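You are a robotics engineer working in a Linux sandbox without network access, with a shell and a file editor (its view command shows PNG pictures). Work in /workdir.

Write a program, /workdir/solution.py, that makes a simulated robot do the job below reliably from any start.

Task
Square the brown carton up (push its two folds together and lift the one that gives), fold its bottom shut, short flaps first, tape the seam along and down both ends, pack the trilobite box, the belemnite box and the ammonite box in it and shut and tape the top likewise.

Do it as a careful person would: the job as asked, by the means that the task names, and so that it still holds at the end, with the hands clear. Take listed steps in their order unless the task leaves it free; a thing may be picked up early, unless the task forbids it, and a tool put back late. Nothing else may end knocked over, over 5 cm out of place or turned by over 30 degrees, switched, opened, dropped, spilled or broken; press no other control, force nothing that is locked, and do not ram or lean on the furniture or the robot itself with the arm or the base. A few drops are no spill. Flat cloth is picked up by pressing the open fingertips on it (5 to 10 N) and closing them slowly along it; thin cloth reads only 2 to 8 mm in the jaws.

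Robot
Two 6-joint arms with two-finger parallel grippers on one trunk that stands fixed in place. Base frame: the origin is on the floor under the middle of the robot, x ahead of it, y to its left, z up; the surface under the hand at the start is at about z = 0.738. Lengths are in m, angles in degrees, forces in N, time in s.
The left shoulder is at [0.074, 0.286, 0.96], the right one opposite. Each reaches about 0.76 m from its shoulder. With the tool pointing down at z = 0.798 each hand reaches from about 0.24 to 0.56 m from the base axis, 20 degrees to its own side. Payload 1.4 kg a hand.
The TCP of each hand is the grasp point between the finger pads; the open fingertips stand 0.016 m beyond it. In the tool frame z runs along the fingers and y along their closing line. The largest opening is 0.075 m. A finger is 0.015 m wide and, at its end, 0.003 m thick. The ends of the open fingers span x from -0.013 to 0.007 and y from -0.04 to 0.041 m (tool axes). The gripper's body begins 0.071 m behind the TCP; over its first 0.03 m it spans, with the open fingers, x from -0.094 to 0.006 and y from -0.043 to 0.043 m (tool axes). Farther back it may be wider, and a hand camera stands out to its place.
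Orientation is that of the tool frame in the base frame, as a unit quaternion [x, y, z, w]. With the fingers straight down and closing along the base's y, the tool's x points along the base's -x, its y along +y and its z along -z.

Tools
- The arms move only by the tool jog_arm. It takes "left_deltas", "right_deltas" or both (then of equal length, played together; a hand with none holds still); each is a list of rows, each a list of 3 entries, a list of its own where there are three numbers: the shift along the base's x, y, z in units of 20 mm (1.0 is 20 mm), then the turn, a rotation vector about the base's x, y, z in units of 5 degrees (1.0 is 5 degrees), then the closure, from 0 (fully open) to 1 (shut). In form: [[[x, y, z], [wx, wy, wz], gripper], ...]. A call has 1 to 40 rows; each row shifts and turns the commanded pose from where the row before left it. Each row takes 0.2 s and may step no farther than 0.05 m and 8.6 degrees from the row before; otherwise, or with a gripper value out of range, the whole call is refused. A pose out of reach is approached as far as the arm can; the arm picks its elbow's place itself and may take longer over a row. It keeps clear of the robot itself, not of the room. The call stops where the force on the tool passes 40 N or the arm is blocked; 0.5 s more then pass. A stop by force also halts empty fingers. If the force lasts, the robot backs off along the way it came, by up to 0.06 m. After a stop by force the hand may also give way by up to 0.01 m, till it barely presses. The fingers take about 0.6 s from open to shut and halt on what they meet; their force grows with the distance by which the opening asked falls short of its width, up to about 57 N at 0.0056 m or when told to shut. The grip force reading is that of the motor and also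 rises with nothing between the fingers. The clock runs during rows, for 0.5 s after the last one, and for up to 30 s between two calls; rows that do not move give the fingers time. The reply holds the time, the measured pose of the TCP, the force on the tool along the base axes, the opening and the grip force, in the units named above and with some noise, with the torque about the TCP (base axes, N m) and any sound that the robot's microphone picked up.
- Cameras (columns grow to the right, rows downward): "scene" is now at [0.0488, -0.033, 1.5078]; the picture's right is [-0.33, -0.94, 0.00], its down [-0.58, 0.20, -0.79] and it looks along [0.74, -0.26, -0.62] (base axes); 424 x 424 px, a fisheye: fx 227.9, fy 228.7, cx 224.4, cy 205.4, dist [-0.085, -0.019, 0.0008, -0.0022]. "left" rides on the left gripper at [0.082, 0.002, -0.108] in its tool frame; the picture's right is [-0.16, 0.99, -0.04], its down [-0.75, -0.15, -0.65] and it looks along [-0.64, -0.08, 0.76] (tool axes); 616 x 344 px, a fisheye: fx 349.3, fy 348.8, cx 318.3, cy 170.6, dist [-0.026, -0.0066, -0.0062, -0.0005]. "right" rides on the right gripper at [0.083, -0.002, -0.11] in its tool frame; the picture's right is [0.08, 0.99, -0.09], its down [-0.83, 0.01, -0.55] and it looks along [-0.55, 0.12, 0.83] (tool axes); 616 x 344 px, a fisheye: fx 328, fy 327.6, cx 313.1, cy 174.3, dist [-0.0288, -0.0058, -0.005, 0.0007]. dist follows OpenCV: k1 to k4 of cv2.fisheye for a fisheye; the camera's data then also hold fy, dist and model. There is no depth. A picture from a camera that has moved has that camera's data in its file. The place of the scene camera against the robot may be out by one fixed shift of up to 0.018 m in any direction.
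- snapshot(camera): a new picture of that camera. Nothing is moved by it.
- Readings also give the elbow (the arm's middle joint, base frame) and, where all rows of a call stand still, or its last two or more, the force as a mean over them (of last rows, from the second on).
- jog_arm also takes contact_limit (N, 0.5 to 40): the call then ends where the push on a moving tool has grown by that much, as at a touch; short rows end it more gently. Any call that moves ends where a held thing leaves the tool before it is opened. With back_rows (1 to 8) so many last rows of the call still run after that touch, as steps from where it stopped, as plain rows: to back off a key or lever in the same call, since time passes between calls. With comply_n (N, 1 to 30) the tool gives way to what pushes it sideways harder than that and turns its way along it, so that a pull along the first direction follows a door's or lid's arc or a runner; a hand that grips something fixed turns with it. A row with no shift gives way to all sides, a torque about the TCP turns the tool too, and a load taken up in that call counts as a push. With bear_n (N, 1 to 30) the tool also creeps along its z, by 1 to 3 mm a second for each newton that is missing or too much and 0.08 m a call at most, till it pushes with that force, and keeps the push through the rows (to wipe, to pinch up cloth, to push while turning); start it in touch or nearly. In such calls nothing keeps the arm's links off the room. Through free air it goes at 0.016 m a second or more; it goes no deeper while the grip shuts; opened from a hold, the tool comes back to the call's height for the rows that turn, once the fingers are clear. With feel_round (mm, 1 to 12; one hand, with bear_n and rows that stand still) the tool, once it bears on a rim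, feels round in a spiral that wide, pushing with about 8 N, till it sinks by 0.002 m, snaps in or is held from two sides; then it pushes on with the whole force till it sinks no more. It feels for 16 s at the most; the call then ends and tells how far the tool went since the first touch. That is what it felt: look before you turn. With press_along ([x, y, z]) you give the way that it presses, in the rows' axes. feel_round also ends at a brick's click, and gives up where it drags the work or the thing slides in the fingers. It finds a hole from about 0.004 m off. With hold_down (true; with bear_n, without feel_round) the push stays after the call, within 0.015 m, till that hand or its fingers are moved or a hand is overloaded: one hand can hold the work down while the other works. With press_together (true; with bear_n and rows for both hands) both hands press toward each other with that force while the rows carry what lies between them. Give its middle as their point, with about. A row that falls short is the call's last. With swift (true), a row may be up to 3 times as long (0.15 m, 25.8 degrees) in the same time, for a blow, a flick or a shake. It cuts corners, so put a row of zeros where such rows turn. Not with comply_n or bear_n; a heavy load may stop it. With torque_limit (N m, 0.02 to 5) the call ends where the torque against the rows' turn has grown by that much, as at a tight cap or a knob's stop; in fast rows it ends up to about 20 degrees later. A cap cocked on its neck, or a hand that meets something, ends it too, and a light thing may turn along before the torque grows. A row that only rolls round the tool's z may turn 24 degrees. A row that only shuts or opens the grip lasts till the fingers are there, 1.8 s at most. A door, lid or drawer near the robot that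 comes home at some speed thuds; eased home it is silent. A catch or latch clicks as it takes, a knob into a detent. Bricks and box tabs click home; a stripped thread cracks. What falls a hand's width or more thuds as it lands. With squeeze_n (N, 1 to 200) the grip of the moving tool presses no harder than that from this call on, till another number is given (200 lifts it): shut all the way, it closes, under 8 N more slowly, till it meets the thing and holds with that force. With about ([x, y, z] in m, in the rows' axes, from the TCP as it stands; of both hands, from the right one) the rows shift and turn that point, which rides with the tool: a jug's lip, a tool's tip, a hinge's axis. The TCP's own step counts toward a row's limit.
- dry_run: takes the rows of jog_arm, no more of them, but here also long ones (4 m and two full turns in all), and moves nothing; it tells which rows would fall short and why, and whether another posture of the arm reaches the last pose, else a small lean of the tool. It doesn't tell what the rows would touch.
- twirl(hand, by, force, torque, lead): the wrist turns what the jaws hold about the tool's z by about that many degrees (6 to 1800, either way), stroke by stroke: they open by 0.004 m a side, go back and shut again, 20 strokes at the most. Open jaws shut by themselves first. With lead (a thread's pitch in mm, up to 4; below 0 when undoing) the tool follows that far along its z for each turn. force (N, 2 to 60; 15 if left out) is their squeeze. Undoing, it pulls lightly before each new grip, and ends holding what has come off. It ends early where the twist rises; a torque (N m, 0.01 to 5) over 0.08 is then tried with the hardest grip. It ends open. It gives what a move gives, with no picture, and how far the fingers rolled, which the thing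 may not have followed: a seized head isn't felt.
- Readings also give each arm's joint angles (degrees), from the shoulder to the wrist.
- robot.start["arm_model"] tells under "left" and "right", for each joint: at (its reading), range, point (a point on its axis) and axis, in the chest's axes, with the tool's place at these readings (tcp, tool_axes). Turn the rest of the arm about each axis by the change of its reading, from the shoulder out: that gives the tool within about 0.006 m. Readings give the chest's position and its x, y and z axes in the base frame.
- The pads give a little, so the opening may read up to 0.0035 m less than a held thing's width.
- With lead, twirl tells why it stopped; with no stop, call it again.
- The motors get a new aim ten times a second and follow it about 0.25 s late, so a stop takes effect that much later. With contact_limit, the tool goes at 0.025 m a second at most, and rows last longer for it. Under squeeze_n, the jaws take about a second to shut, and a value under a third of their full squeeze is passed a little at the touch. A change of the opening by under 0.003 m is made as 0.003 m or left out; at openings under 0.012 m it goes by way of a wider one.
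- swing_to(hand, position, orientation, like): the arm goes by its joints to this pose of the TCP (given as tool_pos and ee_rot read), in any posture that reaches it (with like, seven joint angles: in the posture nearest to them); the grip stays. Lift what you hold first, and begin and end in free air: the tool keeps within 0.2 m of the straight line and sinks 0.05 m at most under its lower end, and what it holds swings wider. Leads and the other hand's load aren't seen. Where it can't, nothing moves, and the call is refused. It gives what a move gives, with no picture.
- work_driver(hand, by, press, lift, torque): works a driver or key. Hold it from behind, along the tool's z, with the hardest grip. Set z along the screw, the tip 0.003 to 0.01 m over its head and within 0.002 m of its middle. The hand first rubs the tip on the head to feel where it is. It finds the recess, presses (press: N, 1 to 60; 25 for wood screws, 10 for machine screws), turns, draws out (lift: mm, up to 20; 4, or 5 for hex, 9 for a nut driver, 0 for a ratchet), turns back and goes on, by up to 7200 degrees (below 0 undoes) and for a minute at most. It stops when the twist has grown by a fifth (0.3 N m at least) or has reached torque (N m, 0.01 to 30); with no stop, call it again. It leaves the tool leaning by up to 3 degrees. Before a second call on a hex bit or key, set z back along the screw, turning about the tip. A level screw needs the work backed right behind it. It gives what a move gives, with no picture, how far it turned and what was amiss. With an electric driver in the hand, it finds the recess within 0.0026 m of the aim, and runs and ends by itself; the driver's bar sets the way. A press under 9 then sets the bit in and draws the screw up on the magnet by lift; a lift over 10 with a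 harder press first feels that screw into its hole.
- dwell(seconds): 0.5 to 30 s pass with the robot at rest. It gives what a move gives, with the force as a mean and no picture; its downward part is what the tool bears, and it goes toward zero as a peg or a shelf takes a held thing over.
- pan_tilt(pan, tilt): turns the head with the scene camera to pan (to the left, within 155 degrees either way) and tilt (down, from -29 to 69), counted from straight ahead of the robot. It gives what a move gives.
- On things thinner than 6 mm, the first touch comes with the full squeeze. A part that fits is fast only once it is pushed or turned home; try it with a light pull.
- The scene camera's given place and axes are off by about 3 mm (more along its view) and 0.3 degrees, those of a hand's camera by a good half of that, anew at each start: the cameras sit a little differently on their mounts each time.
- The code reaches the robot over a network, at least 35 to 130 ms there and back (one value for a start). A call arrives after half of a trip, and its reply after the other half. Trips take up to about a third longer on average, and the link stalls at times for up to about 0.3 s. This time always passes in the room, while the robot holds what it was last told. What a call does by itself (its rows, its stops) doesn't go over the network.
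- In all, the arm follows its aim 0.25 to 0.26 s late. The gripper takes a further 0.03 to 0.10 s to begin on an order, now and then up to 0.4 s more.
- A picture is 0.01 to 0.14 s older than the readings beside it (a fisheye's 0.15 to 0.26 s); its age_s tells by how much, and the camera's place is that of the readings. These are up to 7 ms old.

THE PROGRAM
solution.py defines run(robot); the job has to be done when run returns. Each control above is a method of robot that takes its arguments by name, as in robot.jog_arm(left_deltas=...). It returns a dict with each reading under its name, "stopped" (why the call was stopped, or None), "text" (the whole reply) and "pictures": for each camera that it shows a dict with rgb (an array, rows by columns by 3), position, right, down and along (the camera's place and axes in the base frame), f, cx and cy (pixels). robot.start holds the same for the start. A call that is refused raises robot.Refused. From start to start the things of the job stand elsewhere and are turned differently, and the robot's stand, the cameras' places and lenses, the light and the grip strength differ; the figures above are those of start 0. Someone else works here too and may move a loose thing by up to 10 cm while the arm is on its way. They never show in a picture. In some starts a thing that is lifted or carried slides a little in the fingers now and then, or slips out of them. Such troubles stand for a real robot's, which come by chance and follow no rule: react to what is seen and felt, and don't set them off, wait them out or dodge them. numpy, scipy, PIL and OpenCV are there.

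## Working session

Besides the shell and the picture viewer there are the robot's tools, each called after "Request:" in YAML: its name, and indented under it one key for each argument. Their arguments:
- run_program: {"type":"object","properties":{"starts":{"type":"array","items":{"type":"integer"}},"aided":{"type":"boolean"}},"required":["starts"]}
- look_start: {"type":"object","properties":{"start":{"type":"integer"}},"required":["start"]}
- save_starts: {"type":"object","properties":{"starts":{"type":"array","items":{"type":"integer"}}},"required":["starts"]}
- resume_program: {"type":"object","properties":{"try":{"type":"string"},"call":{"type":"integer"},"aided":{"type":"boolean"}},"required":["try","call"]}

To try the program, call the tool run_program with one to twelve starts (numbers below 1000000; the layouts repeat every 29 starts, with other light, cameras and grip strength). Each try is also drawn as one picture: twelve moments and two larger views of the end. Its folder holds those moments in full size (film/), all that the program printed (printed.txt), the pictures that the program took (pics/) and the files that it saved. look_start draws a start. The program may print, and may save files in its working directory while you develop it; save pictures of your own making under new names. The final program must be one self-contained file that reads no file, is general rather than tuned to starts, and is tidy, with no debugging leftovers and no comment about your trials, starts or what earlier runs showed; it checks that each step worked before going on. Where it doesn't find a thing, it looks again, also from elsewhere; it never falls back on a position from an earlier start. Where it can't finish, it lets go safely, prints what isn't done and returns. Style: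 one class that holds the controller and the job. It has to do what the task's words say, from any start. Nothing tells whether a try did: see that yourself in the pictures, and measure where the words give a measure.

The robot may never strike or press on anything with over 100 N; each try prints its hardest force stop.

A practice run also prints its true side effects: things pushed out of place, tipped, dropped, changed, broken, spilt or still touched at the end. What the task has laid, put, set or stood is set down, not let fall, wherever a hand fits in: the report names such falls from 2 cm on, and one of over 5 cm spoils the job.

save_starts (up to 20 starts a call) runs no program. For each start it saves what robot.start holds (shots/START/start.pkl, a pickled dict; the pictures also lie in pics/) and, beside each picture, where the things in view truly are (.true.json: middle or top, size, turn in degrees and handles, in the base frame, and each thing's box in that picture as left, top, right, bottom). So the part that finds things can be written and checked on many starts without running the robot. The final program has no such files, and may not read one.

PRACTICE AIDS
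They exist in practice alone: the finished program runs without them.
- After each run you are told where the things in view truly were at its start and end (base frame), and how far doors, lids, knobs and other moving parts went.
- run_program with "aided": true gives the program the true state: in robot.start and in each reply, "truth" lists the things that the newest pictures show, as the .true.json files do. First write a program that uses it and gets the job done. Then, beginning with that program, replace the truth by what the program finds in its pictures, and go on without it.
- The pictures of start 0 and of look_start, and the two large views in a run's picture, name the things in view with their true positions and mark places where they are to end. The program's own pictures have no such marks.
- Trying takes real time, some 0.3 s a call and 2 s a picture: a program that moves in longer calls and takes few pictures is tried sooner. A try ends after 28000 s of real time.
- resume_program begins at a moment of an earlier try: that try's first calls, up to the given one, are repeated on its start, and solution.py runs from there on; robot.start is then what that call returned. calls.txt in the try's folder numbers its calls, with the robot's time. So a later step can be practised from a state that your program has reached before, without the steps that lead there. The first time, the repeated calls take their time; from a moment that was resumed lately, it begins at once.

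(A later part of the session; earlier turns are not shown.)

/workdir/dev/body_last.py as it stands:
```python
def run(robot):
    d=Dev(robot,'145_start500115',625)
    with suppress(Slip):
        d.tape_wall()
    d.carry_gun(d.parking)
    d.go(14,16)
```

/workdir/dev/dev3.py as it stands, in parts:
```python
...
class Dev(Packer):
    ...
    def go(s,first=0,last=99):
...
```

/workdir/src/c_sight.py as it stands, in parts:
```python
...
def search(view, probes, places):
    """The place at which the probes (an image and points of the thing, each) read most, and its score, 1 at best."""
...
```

View /tmp/a.png

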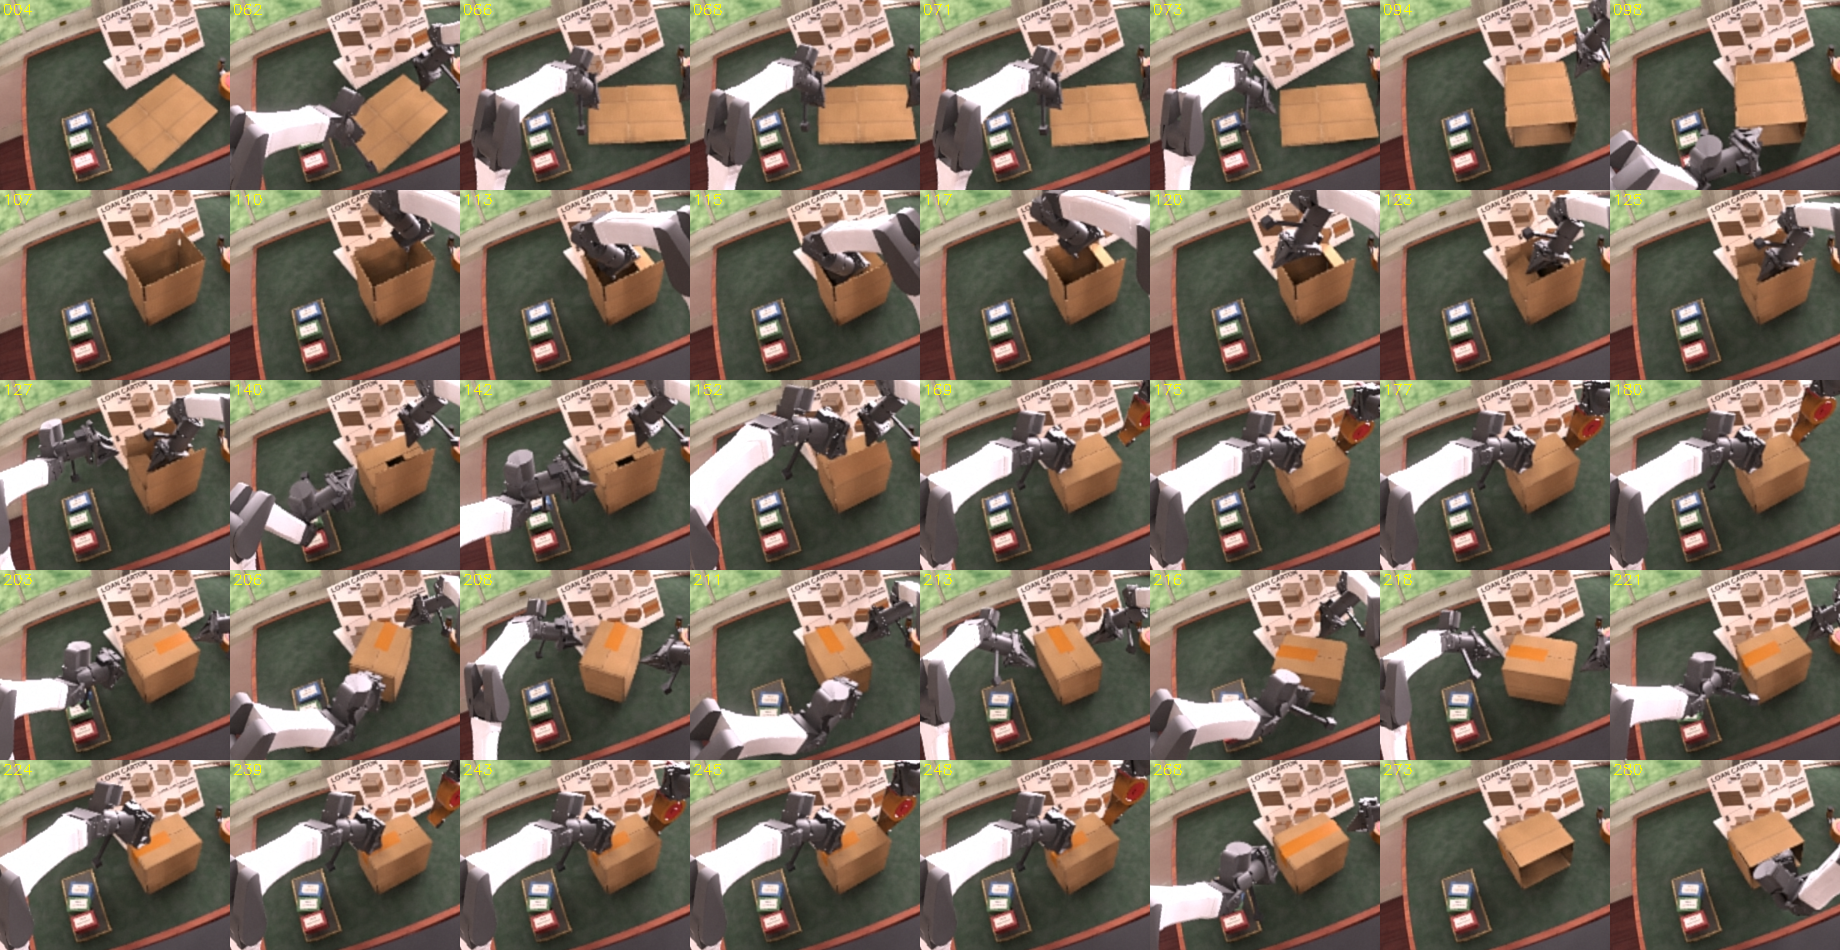

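```bash
cd /workdir && sed -n 1,150p src/o_carton.py; grep -n "def arm_balls" -B12 -A22 src/[a-d]*.py | cut -d- -f3- | cut -c1-150
```

```text
    # ------------------------------------------------------------------ the carton between two fingertips

    def grasp(self):
        return HUGS[self.form.rim if self.form.posture == "standing" else self.form.posture]

    def outline(self):
        x, y, _ = np.abs([centre + (CORNERS * half) @ axes.T for centre, axes, half in carton_shape(self.form)]).max((0, 1))
        return np.vstack([border(x, y, 0.008, 7), CORNERS[1::2] * [x, y, 0.008]])

    def contact(self, hand, place, half, gap=0.0):
        """Where a fingertip is at this gap from the card, of which a wide one leads upward, and the way it presses."""
        way = -Z if self.form.posture == "flat" and half < 0.15 else SIDE[hand] * frame(place)[1][:, 1]
        return at(place, -SIDE[hand] * half * Y) - min(gap, 0.027) * way + lack(0.027, gap) * Z, way

    def hug(self, half, *stops, trims=None, step=0.02, turn=6.0):
        """Lead both fingertips through stops: the place between them, the hands' axes, their gap to the card, their force."""
        paths = {hand: [] for hand in SIDE}
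        for place, axes, gap, force in stops:
            for hand, path in paths.items():
                p, way = self.contact(hand, place, half, gap)
                path.append((p + (trims[hand] * Z if trims else 0), axes[hand], force * way))
        return self.sweep(paths, step=step, turn=turn)

    def flank(self, half, place, axes, gap=0.04):
        """Bring the shut fingertips near the card and look; return by how much the carton's place differs."""
        before, self.closure = self.carton, {hand: 1.0 for hand in SIDE}
        contacts = {hand: self.contact(hand, place, half, gap) for hand in SIDE}
        self.travel({hand: (p + 0.025 * (1 + way[2]) * Z, axes[hand]) for hand, (p, way) in contacts.items()})
        self.track()
        return self.carton - before

    def feel_table(self):
        """Touch the felt with both fingertips, to learn their heights."""
        stops = {}
        for hand in SIDE:
            p, axes = self.aimed(hand, TIP)
            low = np.r_[p[:2], self.table + np.abs(axes[2, :2]) @ [0.006, 0.003]]
            stops[hand] = [(low + 0.006 * Z, axes), (low - 0.002 * Z, axes, -3 * Z)]
        self.sweep(stops, step=0.006)
        for hand in SIDE:
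            self.shift[hand] = self.shift[hand] - np.clip(self.miss(hand)[2] - 0.001, -0.008, 0.008) * Z
        self.sweep({hand: own[:1] for hand, own in stops.items()})

    def course(self, goal):
        """Places that lead the carton to a goal, round the other things."""
        way = goal - self.carton
        t = np.linspace(0, 1, int(max(abs(way[3]) / 10, np.linalg.norm(way[:2]) / 0.025)) + 2)[:, None]
        courses = [self.carton + way * np.minimum(t * [k, k, 1, j], 1)
                   - np.minimum(2 - np.abs(4 * t - 2), 1) * [back, aside, 0, 0]
                   for back, aside in ((0, 0), (0.025, 0), (0, 0.025), (0.025, 0.025), (0.045, 0))
                   for k, j in ((1, 1), (2.5, 1), (1, 2.5))]
        return least(courses,
                     [lack(self.room(own, self.outline(), "carton")[0], 0.02).sum() + i / 3000 for i, own in enumerate(courses)])

    def plan_shove(self, goal):
        """The squeeze that takes the carton nearest to a goal: its ease, half its width, its places and the hands' axes."""
        places, shape, (*size, height, _) = self.course(goal), carton_shape(self.form), self.grasp()
        gains = np.linspace(0, 1 + abs(goal[3] - self.carton[3]) / 90, len(places))
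        best = -np.inf, -1, None, None
        for quarter in range(4):
            first, half = wrap(self.carton[3] + 90 * quarter), size[1 - quarter % 2]
            own = places + [0, 0, height, first - self.carton[3]]
            own = own[np.cumprod(np.abs(own[:, 3] - 5) < 68) > 0]
            if len(own) < 2 or quarter % 2 and (self.form.posture == "lying" or shears(self.form)):
                continue
            axes, eases = {}, {}
            for hand, side in SIDE.items():
                twist = own[:, 3:] + SQUEEZES[:, 0] - SQUEEZES[:, 4] * (own[:, 3:] - first)
                axes[hand], eases[hand] = squeeze_axes(side, twist, *SQUEEZES[:, 1:4].T), np.ones(twist.shape)
                if self.form.posture == "flat":
                    eases[hand][axes[hand][..., 2, 2] > -0.77] = -1
                for i, place in enumerate(own):
                    alive = eases[hand][i] > -0.1
                    eases[hand][i:, alive] = np.minimum(eases[hand][i, alive], self.ease(
                        hand, self.contact(hand, place, half, 0.003)[0], axes[hand][i, alive], carton=placed(places[i], shape)))
            both = np.min([ease.max(1) for ease in eases.values()], 0)
            scores = gains[:len(own)] + 0.5 * both - 6 * lack(both, 0.2)
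            last = scores[1:].argmax() + 1
            if scores[last] > best[0]:
                picks = {hand: np.argmax(np.minimum(eases[hand][last], 0.6) - np.abs(SQUEEZES[:, 1]) / 400
                                         + (axes[hand][0] * self.aim[hand][1]).sum((1, 2)) / 20) for hand in SIDE}
                best = scores[last], both[last], half, [(own[i], {hand: axes[hand][i, picks[hand]] for hand in SIDE})
                                                        for i in range(last + 1)]
        return best[1:]

    def is_crowded(self, half, place, axes):
        """Whether the arms come too near each other in a squeeze."""
        left, right = ((self.contact(hand, place, half)[0] - axes[hand] @ TIP, axes[hand]) for hand in SIDE)
        return self.gaps("right", *right, other=left)["arm"] < 0.055

    def draw_in(self):
        """With one fingertip, bring the carton nearer to where both hands reach it."""
        (*size, height, force), flat, options = self.grasp(), self.form.posture == "flat", []
        for quarter, way in enumerate(rot("z", self.carton[3] + 90 * np.arange(4)) @ X):
            p = at(self.carton, height * Z) - (not flat) * (size[quarter % 2] + 0.02) * way
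            gain = way @ unit([0.3, -0.1, self.table] - self.carton[:3])
            for hand in SIDE if gain > 0.3 and size[quarter % 2] else ():
                axes, ease = self.stance(hand, [p], rot("z", heading(p - shoulder(hand))) @ rot("y", -10) @ DOWN)
                if ease > -0.1:
                    options.append((gain + ease, hand, p, axes, way))
        if not options:
            raise Trouble("the carton is out of reach")
        _, hand, p, axes, way = max(options, key=lambda option: option[0])
        self.closure[hand] = 1.0
        self.rest(MATE[hand])
        self.travel({hand: (p + 0.03 * Z, axes)})
        self.move(hand, *[(p + by * way, axes, -force * flat * Z) for by in (0, 0.055)],
                  (p + 0.045 * way + 0.04 * Z, axes), step=0.01)
        self.set_carton(self.carton + np.r_[0.04 * way, 0])
        self.rest(hand)
        self.track()

    def plan_lead(self, goal):
        """How well a hand on a long flap takes the open carton toward a goal; which hand, through which poses, and where to."""
        ways, places, options = grid(np.arange(-0.06, 0.07, 0.03), range(-45, 46, 15), (90, -90)), self.course(goal), []
        holds = rot("x", ways[:, 1]) @ rot("z", ways[:, 2]) @ DOWN
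        for hand, face in product(SIDE, ("near", "far")):
            edge = flap_point(self.form.rim, self.form.skew, face, 0, FLAP - 0.008, CARD / 2) + ways[:, :1] * Y
            poses = [(at(place, edge), frame(place)[1] @ holds) for place in places]
            ease = np.minimum.accumulate([self.ease(hand, p + np.array([[0 * Z], [0.04 * Z]]), axes, TCP, opening=0.04,
                                                    carton=placed(place, carton_shape(self.form)[:2])).min(0)
                                          for place, (p, axes) in zip(places, poses)])[1:]
            score = np.linspace(0, 1, len(places))[1:, None] + ease / 2 - 8 * lack(ease, 0.15) - np.abs(ways) @ [2, 0.002, 0]
            last, way = np.unravel_index(score.argmax(), score.shape)
            options.append((score.max(), hand, [(p[way], axes[way]) for p, axes in poses[:last + 2]], places[last + 1]))
        return max(options, key=lambda option: option[0])

    def lead(self, goal):
        """Lead the open carton, which a squeeze may fold up again, by a long flap; False if no hand can do so."""
        score, hand, poses, end = self.plan_lead(goal)
        if score < 0:
            return False
        self.rest(MATE[hand])
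        self.closure[hand] = 0.3
        self.travel({hand: (poses[0][0] + 0.045 * Z, poses[0][1])}, TCP)
        if self.track() < 0.015:
            self.move(hand, poses[0], point=TCP, step=0.015)
            self.jaws(hand, 0, squeeze_n=30)
            if self.width(hand) > 0.0015 and self.move(hand, *poses, point=TCP, step=0.012, turn=4):
                self.set_carton(end)
            self.jaws(hand, 0.03)
            self.nudge(hand, 0.05 * Z, step=0.015)
            self.rest(hand)
            self.track()
        return True

    def shove(self, goal, within=0.02):
        """Move and turn the carton on the table until it is at a place."""
        for _ in range(12):
# Balls (x, y, z, radius in mm, tool axes) that fill a finger and the rest of a hand.
FINGER_BALLS = np.array([[-9, 1, 12, 3], [3, 1, 12, 3], [-22, 3, -5, 6], [1, 3, -5, 6], [-38, 7, -25, 10],
                         [-20, 7, -25, 10], [-2, 7, -25, 10], [-52, 11, -43, 13], [-28, 11, -43, 13],
                         [-4, 11, -43, 13], [-83, 12, -56, 12]]) / 1000
HAND_BALLS = np.array([[x, y, -76, 15] for x in (-81, -44, -7) for y in (-31, 0, 31)]
                      + [[-44, 0, z, 31] for z in (-110, -140, -170)]
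                      + [[x, 0, -124, 6] for x in (0, 25, 50)] + [[87, y, -120, 18] for y in (-8, 8)]) / 1000
STAND = (np.array([0.0, 0.0, 0.828]), np.eye(3), np.array([0.175, 0.46, 0.028]))
BODY = [STAND, (1.2 * Z, np.eye(3), np.array([0.105, 0.1, 0.36]))] + [
    (shoulder(hand), np.eye(3), np.array([0.052, 0.052, 0.09])) for hand in SIDE]


src/a_head.py:122:def arm_balls(hand, p, axes, opening=0.0, cargo=()):
    """Centres and radii of balls that fill the hand and the forearm in these poses; the fingertips come first."""
    q = inverse(hand, p, axes)
    finger = FINGER_BALLS + [0, opening / 2, 0, 0]
    balls = np.vstack([np.stack([finger, finger * [1, -1, 1, 1]], 1).reshape(-1, 4), HAND_BALLS, *cargo])
    plane = rot("z", SIDE[hand] * q[..., 0])
    link = plane @ rot("y", q[..., 1:4].sum(-1) - 90)
    knuckle = p - axes @ HAND
    wrist = knuckle - WRIST * link[..., 0]
    elbow = shoulder(hand) + 0.02 * plane[..., 0] + (plane @ rot("y", q[..., 1]))[..., 2] * UPPER_ARM
    arm = np.stack([knuckle + 0.06 * link[..., 2]] + [wrist + (elbow - wrist) * k for k in (0, 0.25, 0.5, 0.75, 1)], -2)
    return (np.concatenate([p[..., None, :] + balls[:, :3] @ np.swapaxes(axes, -1, -2), arm], -2),
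            np.r_[balls[:, 3], [0.04] * 6])


def box_distance(points, box):
    centre, axes, half = box
    d = np.abs((points - centre) @ axes) - half
    return np.linalg.norm(np.maximum(d, 0), axis=-1) + np.minimum(d.max(-1), 0)


def grid(*ranges):
    return np.stack(np.meshgrid(*ranges, indexing="ij"), -1).reshape(-1, len(ranges))
```

```bash
cd /workdir && grep -n "def pick_up" -A50 src/p_tape.py | cut -c1-150; cat dev/body_full.py; grep -n "^BOX\|^BOARD" src/*.py; sed -n 1,31p src/d_ways.py
```

```text
187:    def pick_up(self, hand, name, widths, weight, centre, balls, squeeze):
188-        """Shut the fingers on a thing and take its weight; False if their opening doesn't fit it."""
189-        opening, (p, axes) = self.width(hand), self.aimed(hand)
190-        if self.miss(hand)[2] < 0.015:
191-            self.settle(hand, tries=2)
192-            self.jaws(hand, 0, squeeze_n=squeeze)
193-        if not widths[0] < self.width(hand) < widths[1]:
194-            self.jaws(hand, opening)
195-            self.nudge(hand, 0.08 * Z)
196-            return False
197-        self.load[hand], self.cargo[hand] = (weight, (centre - p) @ axes), np.c_[(balls[:, :3] - p) @ axes, balls[:, 3]]
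198-        self.taken[hand] = name, self.width(hand), (p, axes)
199-        del self.obstacles[name]
200-        return True
201-
202-    def let_go(self, hand, opening):
203-        self.load[hand], self.cargo[hand] = (0.0, TCP), ()
204-        del self.taken[hand]
205-        self.nudge(hand, TCP)
206-        self.jaws(hand, opening)
207-
208-    def put_down(self, hand, p, axes, point=TCP, away=Z):
209-        """Set down what a hand holds. A gun that droops touches early; in a lighter grip it then turns level."""
210-        self.travel({hand: (p + 0.04 * Z, axes)}, point, spare=0.08 * (self.taken[hand][0] == "gun"))
211-        if self.miss(hand)[2] > 0.018:
212-            self.jaws(hand, 0, squeeze_n=15)
213-        self.move(hand, (p, axes), point=point, step=0.008)
214-        self.let_go(hand, 0.066)
215-        self.nudge(hand, 0.09 * away)
216-
217-    def gun_pose(self, place, grip, above=0.0):
218-        """The pose for a grip; where the side plate is on top, the handle is taken farther back."""
219-        turn, spot = (rot("z", place[..., 3]), grip[..., :3] * [1, np.sign(self.face), 1]
220-                      - 0.018 * X * (self.face < 0) * (grip[..., :1] < 0))
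221-        return (place[..., :3] + (turn @ spot[..., None])[..., 0] + (GUN_HEIGHT + above) * Z,
222-                turn @ rot("x", grip[..., 4]) @ rot("y", grip[..., 3]) @ DOWN @ rot("z", np.sign(self.face) * grip[..., 5]))
223-
224-    def gun_ease(self, places, grips):
225-        return np.min([self.ease("right", *self.gun_pose(places, grips, above), TCP, ("table", "clutter"), opening=0.05, gun=[])
226-                       for above in (0, 0.08)], 0)
227-
228-    def gun_crowding(self, places):
229-        """How much the gun at these places is too near other things or off the felt."""
230-        balls, roll = (points @ RESTS[self.face][0].T * [1, 1, 0] + 0.02 * Z for points in (GUN_BALLS[:, :3], ring(ROLL, 0.055)))
231-        things = self.room(places, balls, "gun")[0]
232-        head, handle = (self.room(places, outline)[1] for outline in (np.vstack([roll, balls[-4:]]), balls[:4]))
233-        return lack(things, 0.04) + 2 * lack(things, 0.01) + lack(head, 0.02) + lack(handle, -0.03)
234-
235-    def find_gun(self):
236-        """Look for the gun from the head, with the right arm out of the way; in doubt of how it rests, also from that hand."""
237-        for out in (105, 80, 10, 45):
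def run(robot):
    Dev(robot).go()
src/b_shapes.py:25:BOARD = [(0.007 * Z, np.eye(3), np.array([0.062, 0.14, 0.007]))]
src/b_shapes.py:28:BOX_HEIGHT, BOARD_HEIGHT, BOX_WEIGHT = 0.036, 0.008, 1.1
src/b_shapes.py:29:BOX = [(-BOX_HEIGHT / 2 * Z, np.eye(3), np.array([0.04, 0.025, BOX_HEIGHT / 2]))]
src/b_shapes.py:30:BOX_RESTS = np.array([[0.04, 0.025, 0.018], [0.04, 0.018, 0.025], [0.025, 0.018, 0.04]])
# Ways to hold and to press. The best place for the work, which both hands reach well (x, y, heading):
IDEAL = np.array([0.45, -0.2, 0, 10])
# Where the right hand reaches the gun however it is turned.
HANDY = np.array([0.37, -0.57])
# The mix of a tint that tells how warm it is, and how much warmer than card tape is at least.
WARM, TAPED = np.array([1, 0, -1]), 0.18
# Where two fingertips squeeze the carton, by its posture or the height of its rim: half its size along x and y, height, force.
HUGS = {"flat": (0.095, 0.14, 0.011, 4), "lying": (0, LONG / 2 + CARD, 0.03, 3.5),
        UPENDED: (SHORT / 2 + CARD, LONG / 2 + CARD, 0.088, 3.5), UPRIGHT: (SHORT / 2 + CARD, LONG / 2 + CARD, 0.07, 6)}
# A squeezing hand's twist, pitch, lean and roll, and the share of the carton's turn that it leaves out.
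SQUEEZES = np.vstack([grid(range(-45, 46, 15), [0], (27, 38, 50, 62), range(0, 360, 45), (0, 0.5)),
                      grid(range(-30, 31, 30), (-45, -25, 25), (27, 42), range(0, 360, 90), (0, 0.5))])
# The arcs on which two fingertips tip the carton away from the robot or toward it: depth, height and the hands' pitch.
AWAY = np.c_[[-0.025, -0.045, -0.06, -0.025, 0.01, 0.045], [0.11, 0.14, 0.157, 0.146, 0.13, 0.097], [0, 15, 40, 40, 40, 40]]
TOWARD = np.c_[[-0.031, -0.005, 0.015, -0.02, -0.05, -0.08], [0.08, 0.11, 0.127, 0.116, 0.105, 0.085], [40, 25, 0, 0, 0, 0]]
# A grip on the gun is the TCP in the gun's frame, the hand's lean lengthways, its tilt sideways and its roll.
TAPING = np.array([-0.047, HANDLE[1], -0.002, -24, 0, 180])
CARRYING = np.array([[-0.062, HANDLE[1], -0.005, lean, 0, roll] for roll, leans in ((0, (-12, -24, -36)), (180, (-24, -8, 8, 24)))
                     for lean in leans])
# A lying gun that can't be carried is dragged by its handle or from behind its roller.
DRAGGING = np.vstack([grid((-0.075, -0.125), [HANDLE[1]], [0.005], (-56, -40, -24, -8), range(-48, 49, 12), [0]),
                      grid((-0.075, -0.125), [HANDLE[1]], [0.005], (-24, -8, 8, 20, 32), range(-48, 49, 12), [180]),
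                      grid([0.125], [-0.042], [0.018], (-8, 8, 24, 36), (-12, 0, 12), (15, 195))])
# The tool's axes in the gun's frame and the roller in the tool's frame; the gun sags a little in the taping grip.
TAPING_AXES = rot("y", TAPING[3]) @ DOWN @ rot("z", TAPING[5])
NOSE = (ROLLER + [-0.009, 0.003, -0.005] - TAPING[:3]) @ TAPING_AXES
# The way of a hand that raises the end of the gun's handle till it is in line with the fingers: along it, above it, lean.
HOIST = np.array([[-0.105, -0.004, -30], [-0.095, 0.05, -32], [-0.068, 0.1, -35], [-0.03, 0.147, -40], [-0.008, 0.167, -45]])
# The point on the sloping backs of the shut fingers that presses on a flap's edge, and the corner where they end.
BACK, CORNER = np.array([[-0.025, 0, 0.001], [-0.012, 0, 0.016]])
# A hold on a box is the box's place, the hand's tilt sideways, its lean lengthways and how far from the middle it grips.
```

```bash
cd /workdir && sed -n 150,200p src/o_carton.py; grep -n "BOWS" -A2 src/[a-d]*.py | cut -c1-170; cat dev/mk2.sh; ls dev | tr '\n' ' '; cat dev/dev*.py | head -90; sed -n 208,218p runs/148_start500142/calls.txt
```

```text
        for _ in range(12):
            if apart(goal - self.carton) < within:
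                return
            if self.form.posture == "standing" and shears(self.form) and max(self.form.flaps) < 45 and self.lead(goal):
                continue
            for target in (goal, self.carton - [0.03, 0, 0, 0], np.r_[(self.carton + IDEAL)[:2] / 2, self.carton[2:]]):
                ease, half, stops = self.plan_shove(target)
                if ease > -0.1:
                    break
            else:
                self.draw_in()
                continue
            while len(stops) > 2 and self.is_crowded(half, *stops[-1]):
                stops.pop()
            end = self.carton + stops[-1][0] - stops[0][0]
            error = self.flank(half, *stops[0])
            if apart(error) < 0.03:
                stops = [(place + error * share, axes) for (place, axes), share in zip(stops, np.linspace(1, 0, len(stops)))]
                force = self.grasp()[3]
                self.hug(half, (*stops[0], 0.012, 0), (*stops[0], 0, 0), (*stops[0], 0, force), step=0.01)
                self.hug(half, *[(*stop, 0, force) for stop in stops + stops[-1:] * 2],
                         *[(*stops[-1], gap, 0) for gap in (0, 0.02, 0.06)])
                self.set_carton(end)
                self.track()
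        raise Trouble("the carton can't be brought into place")

    def choose_spot(self, thing=TCP, distance=0.0):
        """The standing carton's place: near the ideal, with room to turn it and swing it over, and so far from a thing."""
        places = self.places(0.01, [IDEAL[3]])
        outline = np.vstack([ring(0.01 * Z, 0.125, 24), ring(0.01 * Z, 0.05), ring(0.12 * Z, 0.17, 16)]) * [0.8, 1, 1]
        things, felt = self.room(places, outline, "carton", "gun")
        stretch, away = (np.linalg.norm(places[:, :2] - point[:2], axis=1) for point in (shoulder("left"), thing))
        return least(places, (places - IDEAL)[:, :2] ** 2 @ [32, 12] + 3 * lack(things, 0.05) + 8 * lack(things, 0.025)
                     + 6 * lack(felt, 0.01) + 9 * lack(0.675, stretch) + 5 * lack(away, distance))

    def flat_place(self, *skip):
        """The place near its spot where the flat carton has room, and the left hand gets at its left fold."""
        places = self.places(0.01, range(-25, 11, 5), self.spot, 0.2)
        things, felt = self.room(places, np.vstack([self.outline(), grid([-0.03, 0.03], [-0.22, 0.2], [0.008])]), "carton", *skip)
        cost = (np.linalg.norm(places[:, :2] - at(self.spot, 0.01, -0.04, 0)[:2], axis=1) + np.abs(places[:, 3] + 15) / 400
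                + 5 * lack(things, 0.025) + 4 * lack(felt, -0.03))
        places, cost = places[np.argsort(cost)[:900]], np.sort(cost)[:900]
        tips = at_all(places, np.array([[0, 0.14, 0.014], [0, 0.18, 0.006]]))
        ease = np.max([self.ease("left", tips, squeeze_axes(-1, places[:, 3:], pitch, lean), carton=[]).min(1)
                       for pitch in (-12, 0, 12) for lean in (28, 37)], 0)
        return least(places, cost + lack(ease, 0.3))

    def square_up(self):
        """Push the flat carton's folds together, lift the right one and bend it past square, so that it stays square."""
        goal = None
        for height in (0.0092, 0.0085, 0.01, 0.0075, 0.011, 0.006, 0.0125):
src/a_head.py:148:BOWS = [(-1, 0, 0), (-1, 0.03, 0), (-1, 0.06, 0), (-0.03, 0.03, 0), (-1, 0.1, 0), (-1, 0.06, 0.05), (0, 0.06, 0), (-1, 0.15, 0),
src/a_head.py-149-        (0.04, 0.04, 0), (-1, 0.15, 0.06), (0.04, 0.06, 0.06), (-1, 0.22, 0), (0.1, 0.04, 0), (-1, 0.22, 0.1), (0.16, 0.04, 0.04)]
src/a_head.py-150-# Small turns with their sizes, and a spread of the tool's orientations, from straight down to level.
#!/bin/bash
cd /workdir; cat > /tmp/body_new.py; mv /tmp/body_new.py dev/body_last.py; cat src/*.py dev/dev3.py dev/body_last.py > solution.py; python3 -c "import solution"
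all.sh bare_2040.npy bare_2040.pkl bare_2041.npy bare_2041.pkl base.py bl body_boxdrop.py body_drop.py body_full.py body_last.py closeups.py crop.py data.py dev2.py dev3.py ed.py ends.py exp038.py fake.py final.sh gl gunset.py ident.py kin.py last.sh lay.py lg lr mk.sh mk2.sh mont.py openset.py pic.py plan.py py re resurvey.py shots.py show.py st.py strips.py sum t_board.py t_cal.py t_clut.py t_col.py t_dry.py t_g0.py t_hub.py t_lay.py t_leaf.py t_open.py t_pack.py t_park.py t_reach.py t_roll.py t_spot.py t_stock.py t_stray.py t_stray2.py t_tape.py t_trk.py t_turn.py t_turn2.py t_turn3.py t_x.py tapeset.py viz.py vt.py wrap.py 

import pickle, glob, time
A=np.array
def r3(v,n=3): return str(np.round(np.asarray(v,float),n).tolist()).replace('.0,',',').replace('.0]',']').replace(', ',',').replace('-0,','0,').replace('-0]','0]')
CAL={5:{'left':[0.32,-1.31,-0.24,4.69,-0.11,0,21.82,1.66,-4.79],'right':[-0.08,-0.52,-0.54,0.96,-0.19,0,4.95,0.05,1.36]},
     17:{'left':[0.7,-0.44,-0.66,-3.81,1.35,0,-14.71,-2.37,3.67],'right':[0.04,-0.23,-0.9,3.25,0.99,0,12.61,4.4,-0.32]}}
class Dev(Packer):
    def __init__(s,robot,run=None,n=None):
        s.n=0; s.truth={}; s.quiet=False; s.strict=True; s.ignore=set()
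        super().__init__(robot)
        if run: s.__dict__.update(pickle.load(open(glob.glob(f'/workdir/runs/{run}*/state_{n}.pkl')[0],'rb')))
        s.logf=open('log.txt','w'); s.rec=[]; s.tag=''
        for t in robot.start.get('truth') or []: s.truth[t['name']]=t
    def log(s,*a): print(*a,file=s.logf,flush=True)
    def call(s,name,**a):
        r=super().call(name,**a); s.n+=1
        for t in r.get('truth') or []: s.truth[t['name']]=t
        if name=='snapshot':
            pickle.dump({k:v for k,v in s.__dict__.items() if k not in('robot','reading','logf','rec')},open(f'state_{s.n}.pkl','wb'))
            c=a['camera']; d=r['pictures'][c]
            s.rec.append(dict(n=s.n,cam=c,tag=s.tag,pic=d,truth=dict(s.truth),q={h:s.joints(h) for h in SIDE},w={h:s.width(h) for h in SIDE},pose={h:s.pose(h) for h in SIDE},reading={k:v for k,v in s.reading.items() if k not in('pictures','text','truth')}))
            cv2.imwrite(f'v{s.n:03d}_{c}{"_"+s.tag if s.tag else ""}.png',d['rgb'][...,::-1])
        if name=='jog_arm':
            ex=' '.join(k[:24]+':'+str(v)[:60] for k,v in r.items() if not k.startswith(('left_','right_','chest','head','left joints','right joints')) and k not in('t','text','truth','pictures','stopped') and v and 'so far' not in k)
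            s.extra=('STOP '+r['stopped'][10:110] if r['stopped'] else '')+ex
        return r
    def play(s,paths,**o):
        aims={h:p[-1] for h,p in paths.items()}; m={h:min(s.margin(h,a[0],a[1]) for a in p) for h,p in paths.items()}
        for k,t in s.truth.items():
            if 'centre' in t and 'size' in t and 'brown' not in k and not(k=='red tape gun' and s.load['right'][0]) and k not in s.ignore: s.obstacles[k]=(A(t['centre']),rot('z',t['yaw']),A(t['size'])/2)
            else: s.obstacles.pop(k,0)
        warn={}; N=max(map(len,paths.values()))
        for i in list(range(0,N,2))+[N-1]:
            now={h:p[min(i,len(p)-1)] for h,p in paths.items()}
            for h,a in now.items():
                for k,g in s.gaps(h,a[0],a[1],opening=(1-s.closure[h])*.075,other=now.get('left' if h=='right' else 'right')).items():
                    if g<.004: warn[h[0]+':'+k]=min(warn.get(h[0]+':'+k,9),round(g*1e3))
        pre={h:(s.joints(h),s.goal[h].copy()) for h in paths}
        ok=super().play(paths,**o)
        if ok:
            with open('fric.txt','a') as ff:
                for h in paths: print(int(SIDE[h]),N,s.load[h][0],np.linalg.norm(s.aim[h][2]).round(1),*np.r_[s.joints(h)-pre[h][0],s.goal[h]-pre[h][1],s.slack[h],s.joints(h)-s.goal[h]].round(2),file=ff)
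        if warn: s.extra+=' NEAR '+str(warn)
        s.extra+=s.change()
        s.log(('.' if s.quiet and not s.extra else '')+str(s.n),f"t{s.reading['t']:.0f}",' | '.join(f"{h[0]} {r3(s.pose(h,a[3])[0]*1e3,0)} e{r3((s.pose(h,a[3])[0]-a[0]-a[1]@a[3])*1e3,0)} F{r3(s.reading[h+'_ft_force'],0)} w{s.width(h)*1e3:.0f} q{r3(s.joints(h),0)}"+(f' MARGIN{m[h]:.0f}' if m[h]<0 else '') for h,a in aims.items()),s.extra)
        if not ok and s.strict and 'contact_limit' not in o: s.see('fail','scene',*paths); s.done(); raise RuntimeError('stopped')
        return ok
    def cal(s,st):
        for h in SIDE: s.offset[h]=A(CAL[st][h][:6]); s.shift[h]=A(CAL[st][h][6:])/1e3; s.aim[h]=(*s.pose(h),np.zeros(3),TIP)
    def see(s,tag='',*cams):
        s.tag=str(tag)
        for c in cams or ('scene',): s.call('snapshot',camera=c)
        s.tag=''; s.log('  #',s.n,tag,s.change(),*[{a:b for a,b in t.items() if a!='box'} for k,t in s.truth.items() if 'tape' in k and k!='red tape gun'])
    def change(s):
        T=s.truth; c=T.get('brown carton')
        if not c: return ''
        now={'C':r3(np.r_[A(c['centre'])*1e3,c['yaw'],c['tilt']],0),**{''.join(w[0] for w in k.split()[2:]):'%.0f'%(t['now']+1e-3) for k,t in T.items() if 'now' in t and 'back wall' not in k and 'right wall' not in k}}
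        now={k:v.replace('-0','0') for k,v in now.items()}; old=getattr(s,'shown',now); s.shown=now
        return ''.join(f' {k}={v}' for k,v in now.items() if old.get(k,'0')!=v)
    def tell(s,tag=''):
        T=s.truth; c=T.get('brown carton',{})
        s.log('  #',s.n,tag,r3(c.get('centre',[0])),c.get('yaw'),c.get('tilt'),' '.join(''.join(w[0] for w in k.split()[2:])+'=%.0f'%t['now'] for k,t in sorted(T.items()) if 'now' in t and abs(t['now'])>0.6 and 'back wall' not in k and 'right wall' not in k),*[{a:b for a,b in t.items() if a!='box'} for k,t in T.items() if 'tape' in k and k!='red tape gun'])
    def mark(s,name=''):
        s.call('dwell',seconds=0.5); pickle.dump({k:v for k,v in s.__dict__.items() if k not in('robot','reading','logf','rec')},open(f'state_{s.n}.pkl','wb')); s.log('MARK',name,s.n)
    def done(s): pickle.dump(s.rec,open('rec.pkl','wb'))
    def watch(s,h,T,view,dist,work=()):
        """hand pose from which its camera sees T"""
        cp,cv=A([.082,0,-.109]),unit([-.38,0,.92]); view=unit(view)
        off=np.degrees(np.arccos(np.clip(STANCES@cv@view,-1,1))); S=STANCES[off<25]; off=off[off<25]
        pt=cp+cv*dist; e=s.ease(h,A(T),S,pt,work=work); j=np.argmax(e-off/40)
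        s.log('! watch',r3([e[j],off[j]],2),r3(A(T)-S[j]@pt))
        s.swing(h,A(T),S[j],point=pt)
    def gun(s):
        g=s.truth['red tape gun']
        if hasattr(s,'BB'):
            p,R=s.pose('right'); c=R.T@(A(g['centre'])-p); u=unit(R.T@(A(g['centre'])-A(g['handles'][0]))) if 'handles' in g else Z
            s.log('  gun',r3(g['centre']),g['yaw'],g['tilt'],'off',r3((s.BB@c+s.o)*1e3,0),'dir',r3(s.BB@u,2))
        return A(g['centre']),rot('z',g['yaw'])
    def get_gun(d):
        h='right'; CG=A([.03,0,0]); d.quiet=True
        d.call('pan_tilt',pan=-35,tilt=58); d.see(); c,G=d.gun()
        def take(c,G,u,B):
            R=G@B; o=A([u,-.0175,-.005]); p=c+G@o
            d.swing(h,p+.07*Z,R,TCP); d.move(h,(p,R),point=TCP,step=.012); d.settle(h); d.jaws(h,0)
            d.load[h]=(4.5,B.T@(CG-o)); return o
        BA=rot('y',-12)@DOWN; o=take(c,G,-.062,BA)
        d.nudge(h,.02*Z,step=.006)
        G2=rot('z',45); c2=c+[0,-.02,0]
        d.move(h,(c2+.02*Z,G2@BA),(c2,G2@BA),point=BA.T@-o,step=.006,turn=4)
208 413.6 s jog_arm
209 422.2 s jog_arm
210 423.6 s jog_arm
211 423.7 s snapshot
212 425.4 s jog_arm
213 426.1 s jog_arm
214 427.7 s jog_arm
215 427.8 s snapshot
216 429.5 s jog_arm
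217 429.5 s snapshot
218 431.7 s jog_arm
```

```bash
cd /workdir && for d in runs/13[3-9]_* runs/14[0-6]_*; do [ -f $d/log.txt ] && python3 - $d <<'E'
import sys,re,ast
d=sys.argv[1]; out=[]; step=-1
for l in open(d+'/log.txt'):
    if l.startswith('STEP') or l.startswith('== ') or l.startswith('MARK'): step=l.strip()[:22]
    m=re.search(r"NEAR (\{.*?\})",l)
    if m:
        w=ast.literal_eval(m.group(1))
        w={k:v for k,v in w.items() if k[2:] in('trilobite','belemnite','ammonite','leaflet') and v<3}
        if w and 'pack' not in str(step): out.append((l.split()[0],w))
if out: print(d[5:],int(d.split('start')[1])%29,out[:4])
E
done 2>&1 | cut -c1-200 | head -50; grep -m8 -v "^[0-9.]" runs/138_start500079/log.txt | cut -c1-100
```

```text
133_start500063 16 [('594', {'l:leaflet': 0})]
138_start500078 2 [('487', {'r:leaflet': -4})]
138_start500082 6 [('194', {'r:leaflet': -16}), ('204', {'r:leaflet': -10}), ('464', {'r:leaflet': -2})]
144_start500099 23 [('187', {'r:leaflet': -3})]
144_start500103 27 [('39', {'r:leaflet': -84}), ('40', {'r:leaflet': -68}), ('88', {'r:leaflet': -3}), ('89', {'r:leaflet': -3})]
144_start500105 0 [('82', {'l:belemnite': -6})]
145_start500111 6 [('180', {'r:leaflet': -14}), ('190', {'r:leaflet': -2}), ('460', {'r:leaflet': -3})]
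== 0 finding the things call 0
  # 3 scene 
  # 6 left 
  # 9 left 
  # 12 left 
  # 15 left 
  # 19 right 
  # 22 right 
```

```bash
cd /workdir && cat dev/dev3.py | cut -c1-260; cat dev/st.py | cut -c1-200
```

```text
import pickle, glob, time, sys
A=np.array
def r3(v,n=3): return str(np.round(np.asarray(v,float),n).tolist()).replace('.0,',',').replace('.0]',']').replace(', ',',').replace('-0,','0,').replace('-0]','0]')
def mm(p): p=A(p,float); return r3(np.r_[p[:3]*1e3,p[3:]],0).replace(',nan','')
class Dev(Packer):
    SKIP=('robot','reading','logf','recf','steps')
    def __init__(s,robot,run=None,n=None):
        s.n=0; s.truth={}; s.extra=''
        super().__init__(robot)
        if run: s.__dict__.update(pickle.load(open(glob.glob(f'/workdir/runs/{run}*/st/{n}.pkl')[0],'rb')))
        s.form=Form(*s.form); s.obstacles['stand']=BODY; s.logf=open('log.txt','w'); import os; os.makedirs('st',exist_ok=True)
        for t in robot.start.get('truth') or []: s.truth[t['name']]=dict(t,n=s.n)
    def log(s,*a): print(*a,file=s.logf,flush=True)
    def peek(s,camera='scene'): s.call('snapshot',camera=camera)
    def note(s,*a): s.log('  note',*[('%.3g'%v if isinstance(v,float) else r3(v) if isinstance(v,np.ndarray) else v) for v in a])
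    def track(s,*a,**k):
        old=s.carton; r=super().track(*a,**k); t=s.true_carton() if s.truth else None
        s.log('  seen',mm(s.carton[:2]),'%.0f'%s.carton[3],'moved %.0f'%(r*1e3),'sk%.0f'%s.form.skew*int(abs(s.form.skew)>4.5),'q%.2f'%s.q,'' if t is None else 'err'+mm((s.carton-t[:4])[:2])+'%.0f'%wrap(s.carton[3]-t[3],180)); return r
    def match(s,*a):
        r=super().match(*a); s.q=r[2]; return r
    def go(s,first=0,last=99):
        def logged(i,name,f):
            s.log('==',i,name,'call',s.n); s.began=s.n; s.step=i
            try: f()
            except (Trouble,s.robot.Refused) as e: s.log('TROUBLE',e); raise
            s.peek()
            if i==S[-1][0]: s.log('== DONE')
        S=list(enumerate(Packer.steps(s)))[first:last+1]; s.steps=lambda:[(name,partial(logged,i,name,f)) for i,(name,f) in S]
        try: s.work()
        except Exception as e:
            import traceback; s.log('TROUBLE crash',traceback.format_exc()[-500:].replace('\n',' '))
    def force(s,h,point=None):
        q=s.joints(h); point=s.aim[h][3] if point is None else point; t0=s.torques(h,q,TCP,point)[1]
        J=np.transpose([s.torques(h,q,e,point)[1]-t0 for e in np.eye(3)])*COMPLIANCE[:,None]
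        return np.linalg.lstsq(J,q-s.goal[h]-COMPLIANCE*t0,rcond=None)[0]
    def where(s):
        f=sys._getframe(2); o=[]
        while f:
            if f.f_code.co_name not in('sweep','move','nudge','<lambda>','<listcomp>','call','play','look','run','<module>','wrapped') and 'self' in f.f_locals and f.f_locals['self'] is s: o.append(f.f_code.co_name)
            f=f.f_back
        return '<'.join(o[:2])
    def call(s,name,**a):
        r=super().call(name,**a); s.n+=1
        for t in r.get('truth') or []: s.truth[t['name']]=dict(t,n=s.n)
        if name=='snapshot':
            st={k:v for k,v in s.__dict__.items() if k not in s.SKIP}; st['form']=tuple(s.form)
            if name=='snapshot':
                c=a['camera']; d=r['pictures'][c]; st['shot']=(c,d,{k:v for k,v in s.reading.items() if k not in('pictures','text','truth')},s.where())
                cv2.imwrite(f'v{s.n:03d}_{c}.png',d['rgb'][...,::-1]); s.log('  #',s.n,c,s.change())
            pickle.dump(st,open(f'st/{s.n}.pkl','wb'))
        if name=='swing_to': s.log('  SWING',s.n,a['hand'],r.get('stopped'))
        if name=='jog_arm':
            ex=' '.join(k[:24]+':'+str(v)[:60] for k,v in r.items() if not k.startswith(('left_','right_','chest','head','left joints','right joints')) and k not in('t','text','truth','pictures','stopped') and v and 'so far' not in k and 'stopped' not in k)
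            s.extra=ex
            if r['stopped']: s.log('  STOP',r['stopped'][10:130],r.get('heard') or '')
        return r
    def play(s,paths,**o):
        aims={h:p[-1] for h,p in paths.items()}; warn={}
        for h,p in paths.items():
            P,R=A([a[0] for a in p]),A([a[1] for a in p]); m=s.margin(h,P,R).min()
            if m<0: warn[h[0]+':MARGIN']=round(m)
            for k,g in s.gaps(h,P,R,max(s.width(h)*bool(s.load[h][0]),(1-s.closure[h])*.075),len(paths)==1 and s.aim[MATE[h]],('table','carton','gun')).items():
                if g.min()<0 and (k!='carton' or 'travel' in s.where()): warn[h[0]+':'+k]=round(g.min()*1e3)
        ok=super().play(paths,**o)
        if warn: s.extra+=' NEAR '+str(warn)
        s.log(s.n,f"t{s.reading['t']:.0f}",s.where(),' | '.join(f"{h[0]} {mm(s.pose(h,a[3])[0])} e{mm(s.pose(h,a[3])[0]-a[0]-a[1]@a[3])}{' F'+r3(s.force(h),0) if np.any(a[2]) else ''} w{s.width(h)*1e3:.0f} q{r3(s.joints(h),0)}" for h,a in aims.items()),s.extra
        return ok
    def true_carton(s):
        T=s.truth; n=max(t.get('n',0) for t in T.values()); c=T['brown carton']; F={k[13:]:A(t['centre']) for k,t in T.items() if t.get('n',0)==n and k.startswith('brown') and 'centre' in t}
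        P=[(F[a]+F[b])/2 for a,b in(('','back wall'),('left wall','right wall'),*[(f'{i} {e} flap',f'{j} {e} flap') for e in('top','bottom') for i,j in(('left','right'),('front','back'))]) if a in F and b in F]
        return np.r_[P[0] if P else [np.nan]*3,[wrap(c['yaw']+90),c['tilt']] if '' in F else [np.nan]*2]
    def change(s):
        T=s.truth
        if 'brown carton' not in T: return ''
        now={'C':mm(s.true_carton()),**{''.join(w[0] for w in k.split()[2:]):'%.0f'%(t['now']+1e-3) for k,t in T.items() if 'now' in t and 'back wall' not in k and 'right wall' not in k}}
        now.update({k.split()[-1][:3] if 'box' not in k else k[:3]:mm(np.r_[t['centre'],t.get('yaw',0),t.get('tilt',0)]) for k,t in T.items() if 'brown' not in k and 'centre' in t})
        now={k:v.replace('-0','0') for k,v in now.items()}; old=getattr(s,'shown',now); s.shown=now
        return ''.join(f' {k}={v}' for k,v in now.items() if old.get(k,v)!=v)
def traced(*names):
    def short(v):
        if isinstance(v,tuple) and len(v)==4 and isinstance(v[2],list): v=(v[0],v[1],v[2][0],v[3])
        if isinstance(v,dict): return '{'+' '.join(f'{k[:4]}:{short(x)}' for k,x in v.items())+'}' if 'rgb' not in v else 'view'
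        if isinstance(v,np.ndarray): return mm(v) if v.ndim==1 and len(v)>2 else 'z'+r3(v[:,2],2)+'x'+r3(v[:,0],2) if v.shape==(3,3) else r3(v) if v.size<3 else '..'
        if isinstance(v,(tuple,list)): return '('+' '.join(map(short,v[:6]))+')'
        return '%.3g'%v if isinstance(v,(float,np.floating)) else str(v)[:12]
    for name in names:
        def make(name):
            def wrapped(s,*a,**k):
                t=time.process_time(); r=getattr(Packer,name)(s,*a,**k); t=time.process_time()-t
                s.log('!',name,short(r),'%.1fs'%t if t>.5 else ''); return r
            return wrapped
        setattr(Dev,name,make(name))
traced('lay_strip','plan_box','plan_stand','plan_long','plan_short','is_open','shows_bottom','prise','choose_spot','flat_place','plan_carry','plan_drag','plan_laying')
def true_gun(t,table):
    c,h=A(t['centre']),A(t['handles'][0]); best=None
    for f in ([1] if t.get('tilt',0)<45 else [-1] if t['tilt']>135 else [2,3,4]):
        turn,height=RESTS[f]; v=turn@HANDLE; yaw=np.degrees(np.arctan2(*(h-c)[1::-1])-np.arctan2(v[1],v[0])) if f>1 else t['yaw']
        e=abs(c[2]-table-height)+abs((h-c)[2]-v[2])
        if best is None or e<best[0]: best=e,np.r_[c[:2],table,yaw],f
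    return best[1],best[2],best[0]
def _find_gun(s):
    Packer.find_gun(s); t=s.truth.get('red tape gun')
    if t:
        p,f,e=true_gun(t,s.table); d=np.r_[(s.gun-p)[:3],wrap(s.gun[3]-p[3])]; bad=f!=s.face or apart(d)>.03
        s.log('  note found',mm(s.gun),s.face,'err',mm(d),'WRONG true %d'%f if bad else '','ODD %.3f'%e if e>.015 else '')
        if bad and getattr(s,'cheat',False): s.set_gun(p,f)
Dev.find_gun=_find_gun
import sys,glob,pickle,os; sys.path[:0]=['/workdir','/workdir/dev']
from solution import *
import solution as S
def tile(ims,cols):
    h=max(i.shape[0] for i in ims); w=max(i.shape[1] for i in ims)
    W=np.zeros((-(-len(ims)//cols)*h,cols*w,3),np.uint8)
    for k,i in enumerate(ims): W[k//cols*h:k//cols*h+i.shape[0],k%cols*w:k%cols*w+i.shape[1]]=np.clip(i,0,255)
    return W
def show(ims,cols): cv2.imwrite('/tmp/a.png',tile(ims,cols)[...,::-1])
def full(D): return D if '/' in D else sorted(glob.glob(f'/workdir/runs/{D}*' if len(D)==3 else f'/workdir/runs/*{D}'))[-1]
def nums(D): return sorted(int(os.path.basename(f)[:-4]) for f in glob.glob(full(D)+'/st/*.pkl'))
def state(D,n): return pickle.load(open(f'{full(D)}/st/{n}.pkl','rb'))
def load(D,n):
    st=state(D,n)
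    class R: start=st['shot'][2]
    d=Packer(R); d.__dict__.update(st); d.form=Form(*d.form); return d
def view(d,st): d.reading=st['shot'][2]; return d.prepare(*st['shot'][:2])
```

```bash
cd /workdir && grep -n snapshot runs/148_start500142/calls.txt | awk -F: '{print NR": "$2}' | sed -n 36,46p; ls runs/148_start500142/pics/*.png | sed -n '4,200p' | awk '{print NR": "$1}' | sed -n 36,46p; sed -n 216,222p runs/148_start500142/calls.txt; ls runs/148_start500142; dev/mk2.sh <<'E'
def run(robot):
    Dev(robot).go(0,6)
E
```

```text
36: 171 336.1 s snapshot
37: 176 346.8 s snapshot
38: 179 353.1 s snapshot
39: 181 358.3 s snapshot
40: 184 366.0 s snapshot
41: 186 371.5 s snapshot
42: 189 379.2 s snapshot
43: 191 383.3 s snapshot
44: 194 390.1 s snapshot
45: 197 397.7 s snapshot
46: 202 406.6 s snapshot
36: runs/148_start500142/pics/198_right.png
37: runs/148_start500142/pics/203_scene.png
38: runs/148_start500142/pics/206_scene.png
39: runs/148_start500142/pics/208_scene.png
40: runs/148_start500142/pics/211_scene.png
41: runs/148_start500142/pics/213_scene.png
42: runs/148_start500142/pics/216_scene.png
43: runs/148_start500142/pics/218_scene.png
44: runs/148_start500142/pics/221_scene.png
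45: runs/148_start500142/pics/224_scene.png
46: runs/148_start500142/pics/229_right.png
216 429.5 s jog_arm
217 429.5 s snapshot
218 431.7 s jog_arm
219 433.4 s jog_arm
220 433.5 s snapshot
221 434.8 s jog_arm
222 435.6 s jog_arm
calls.txt
film
film.png
pics
printed.txt
solution.py
```

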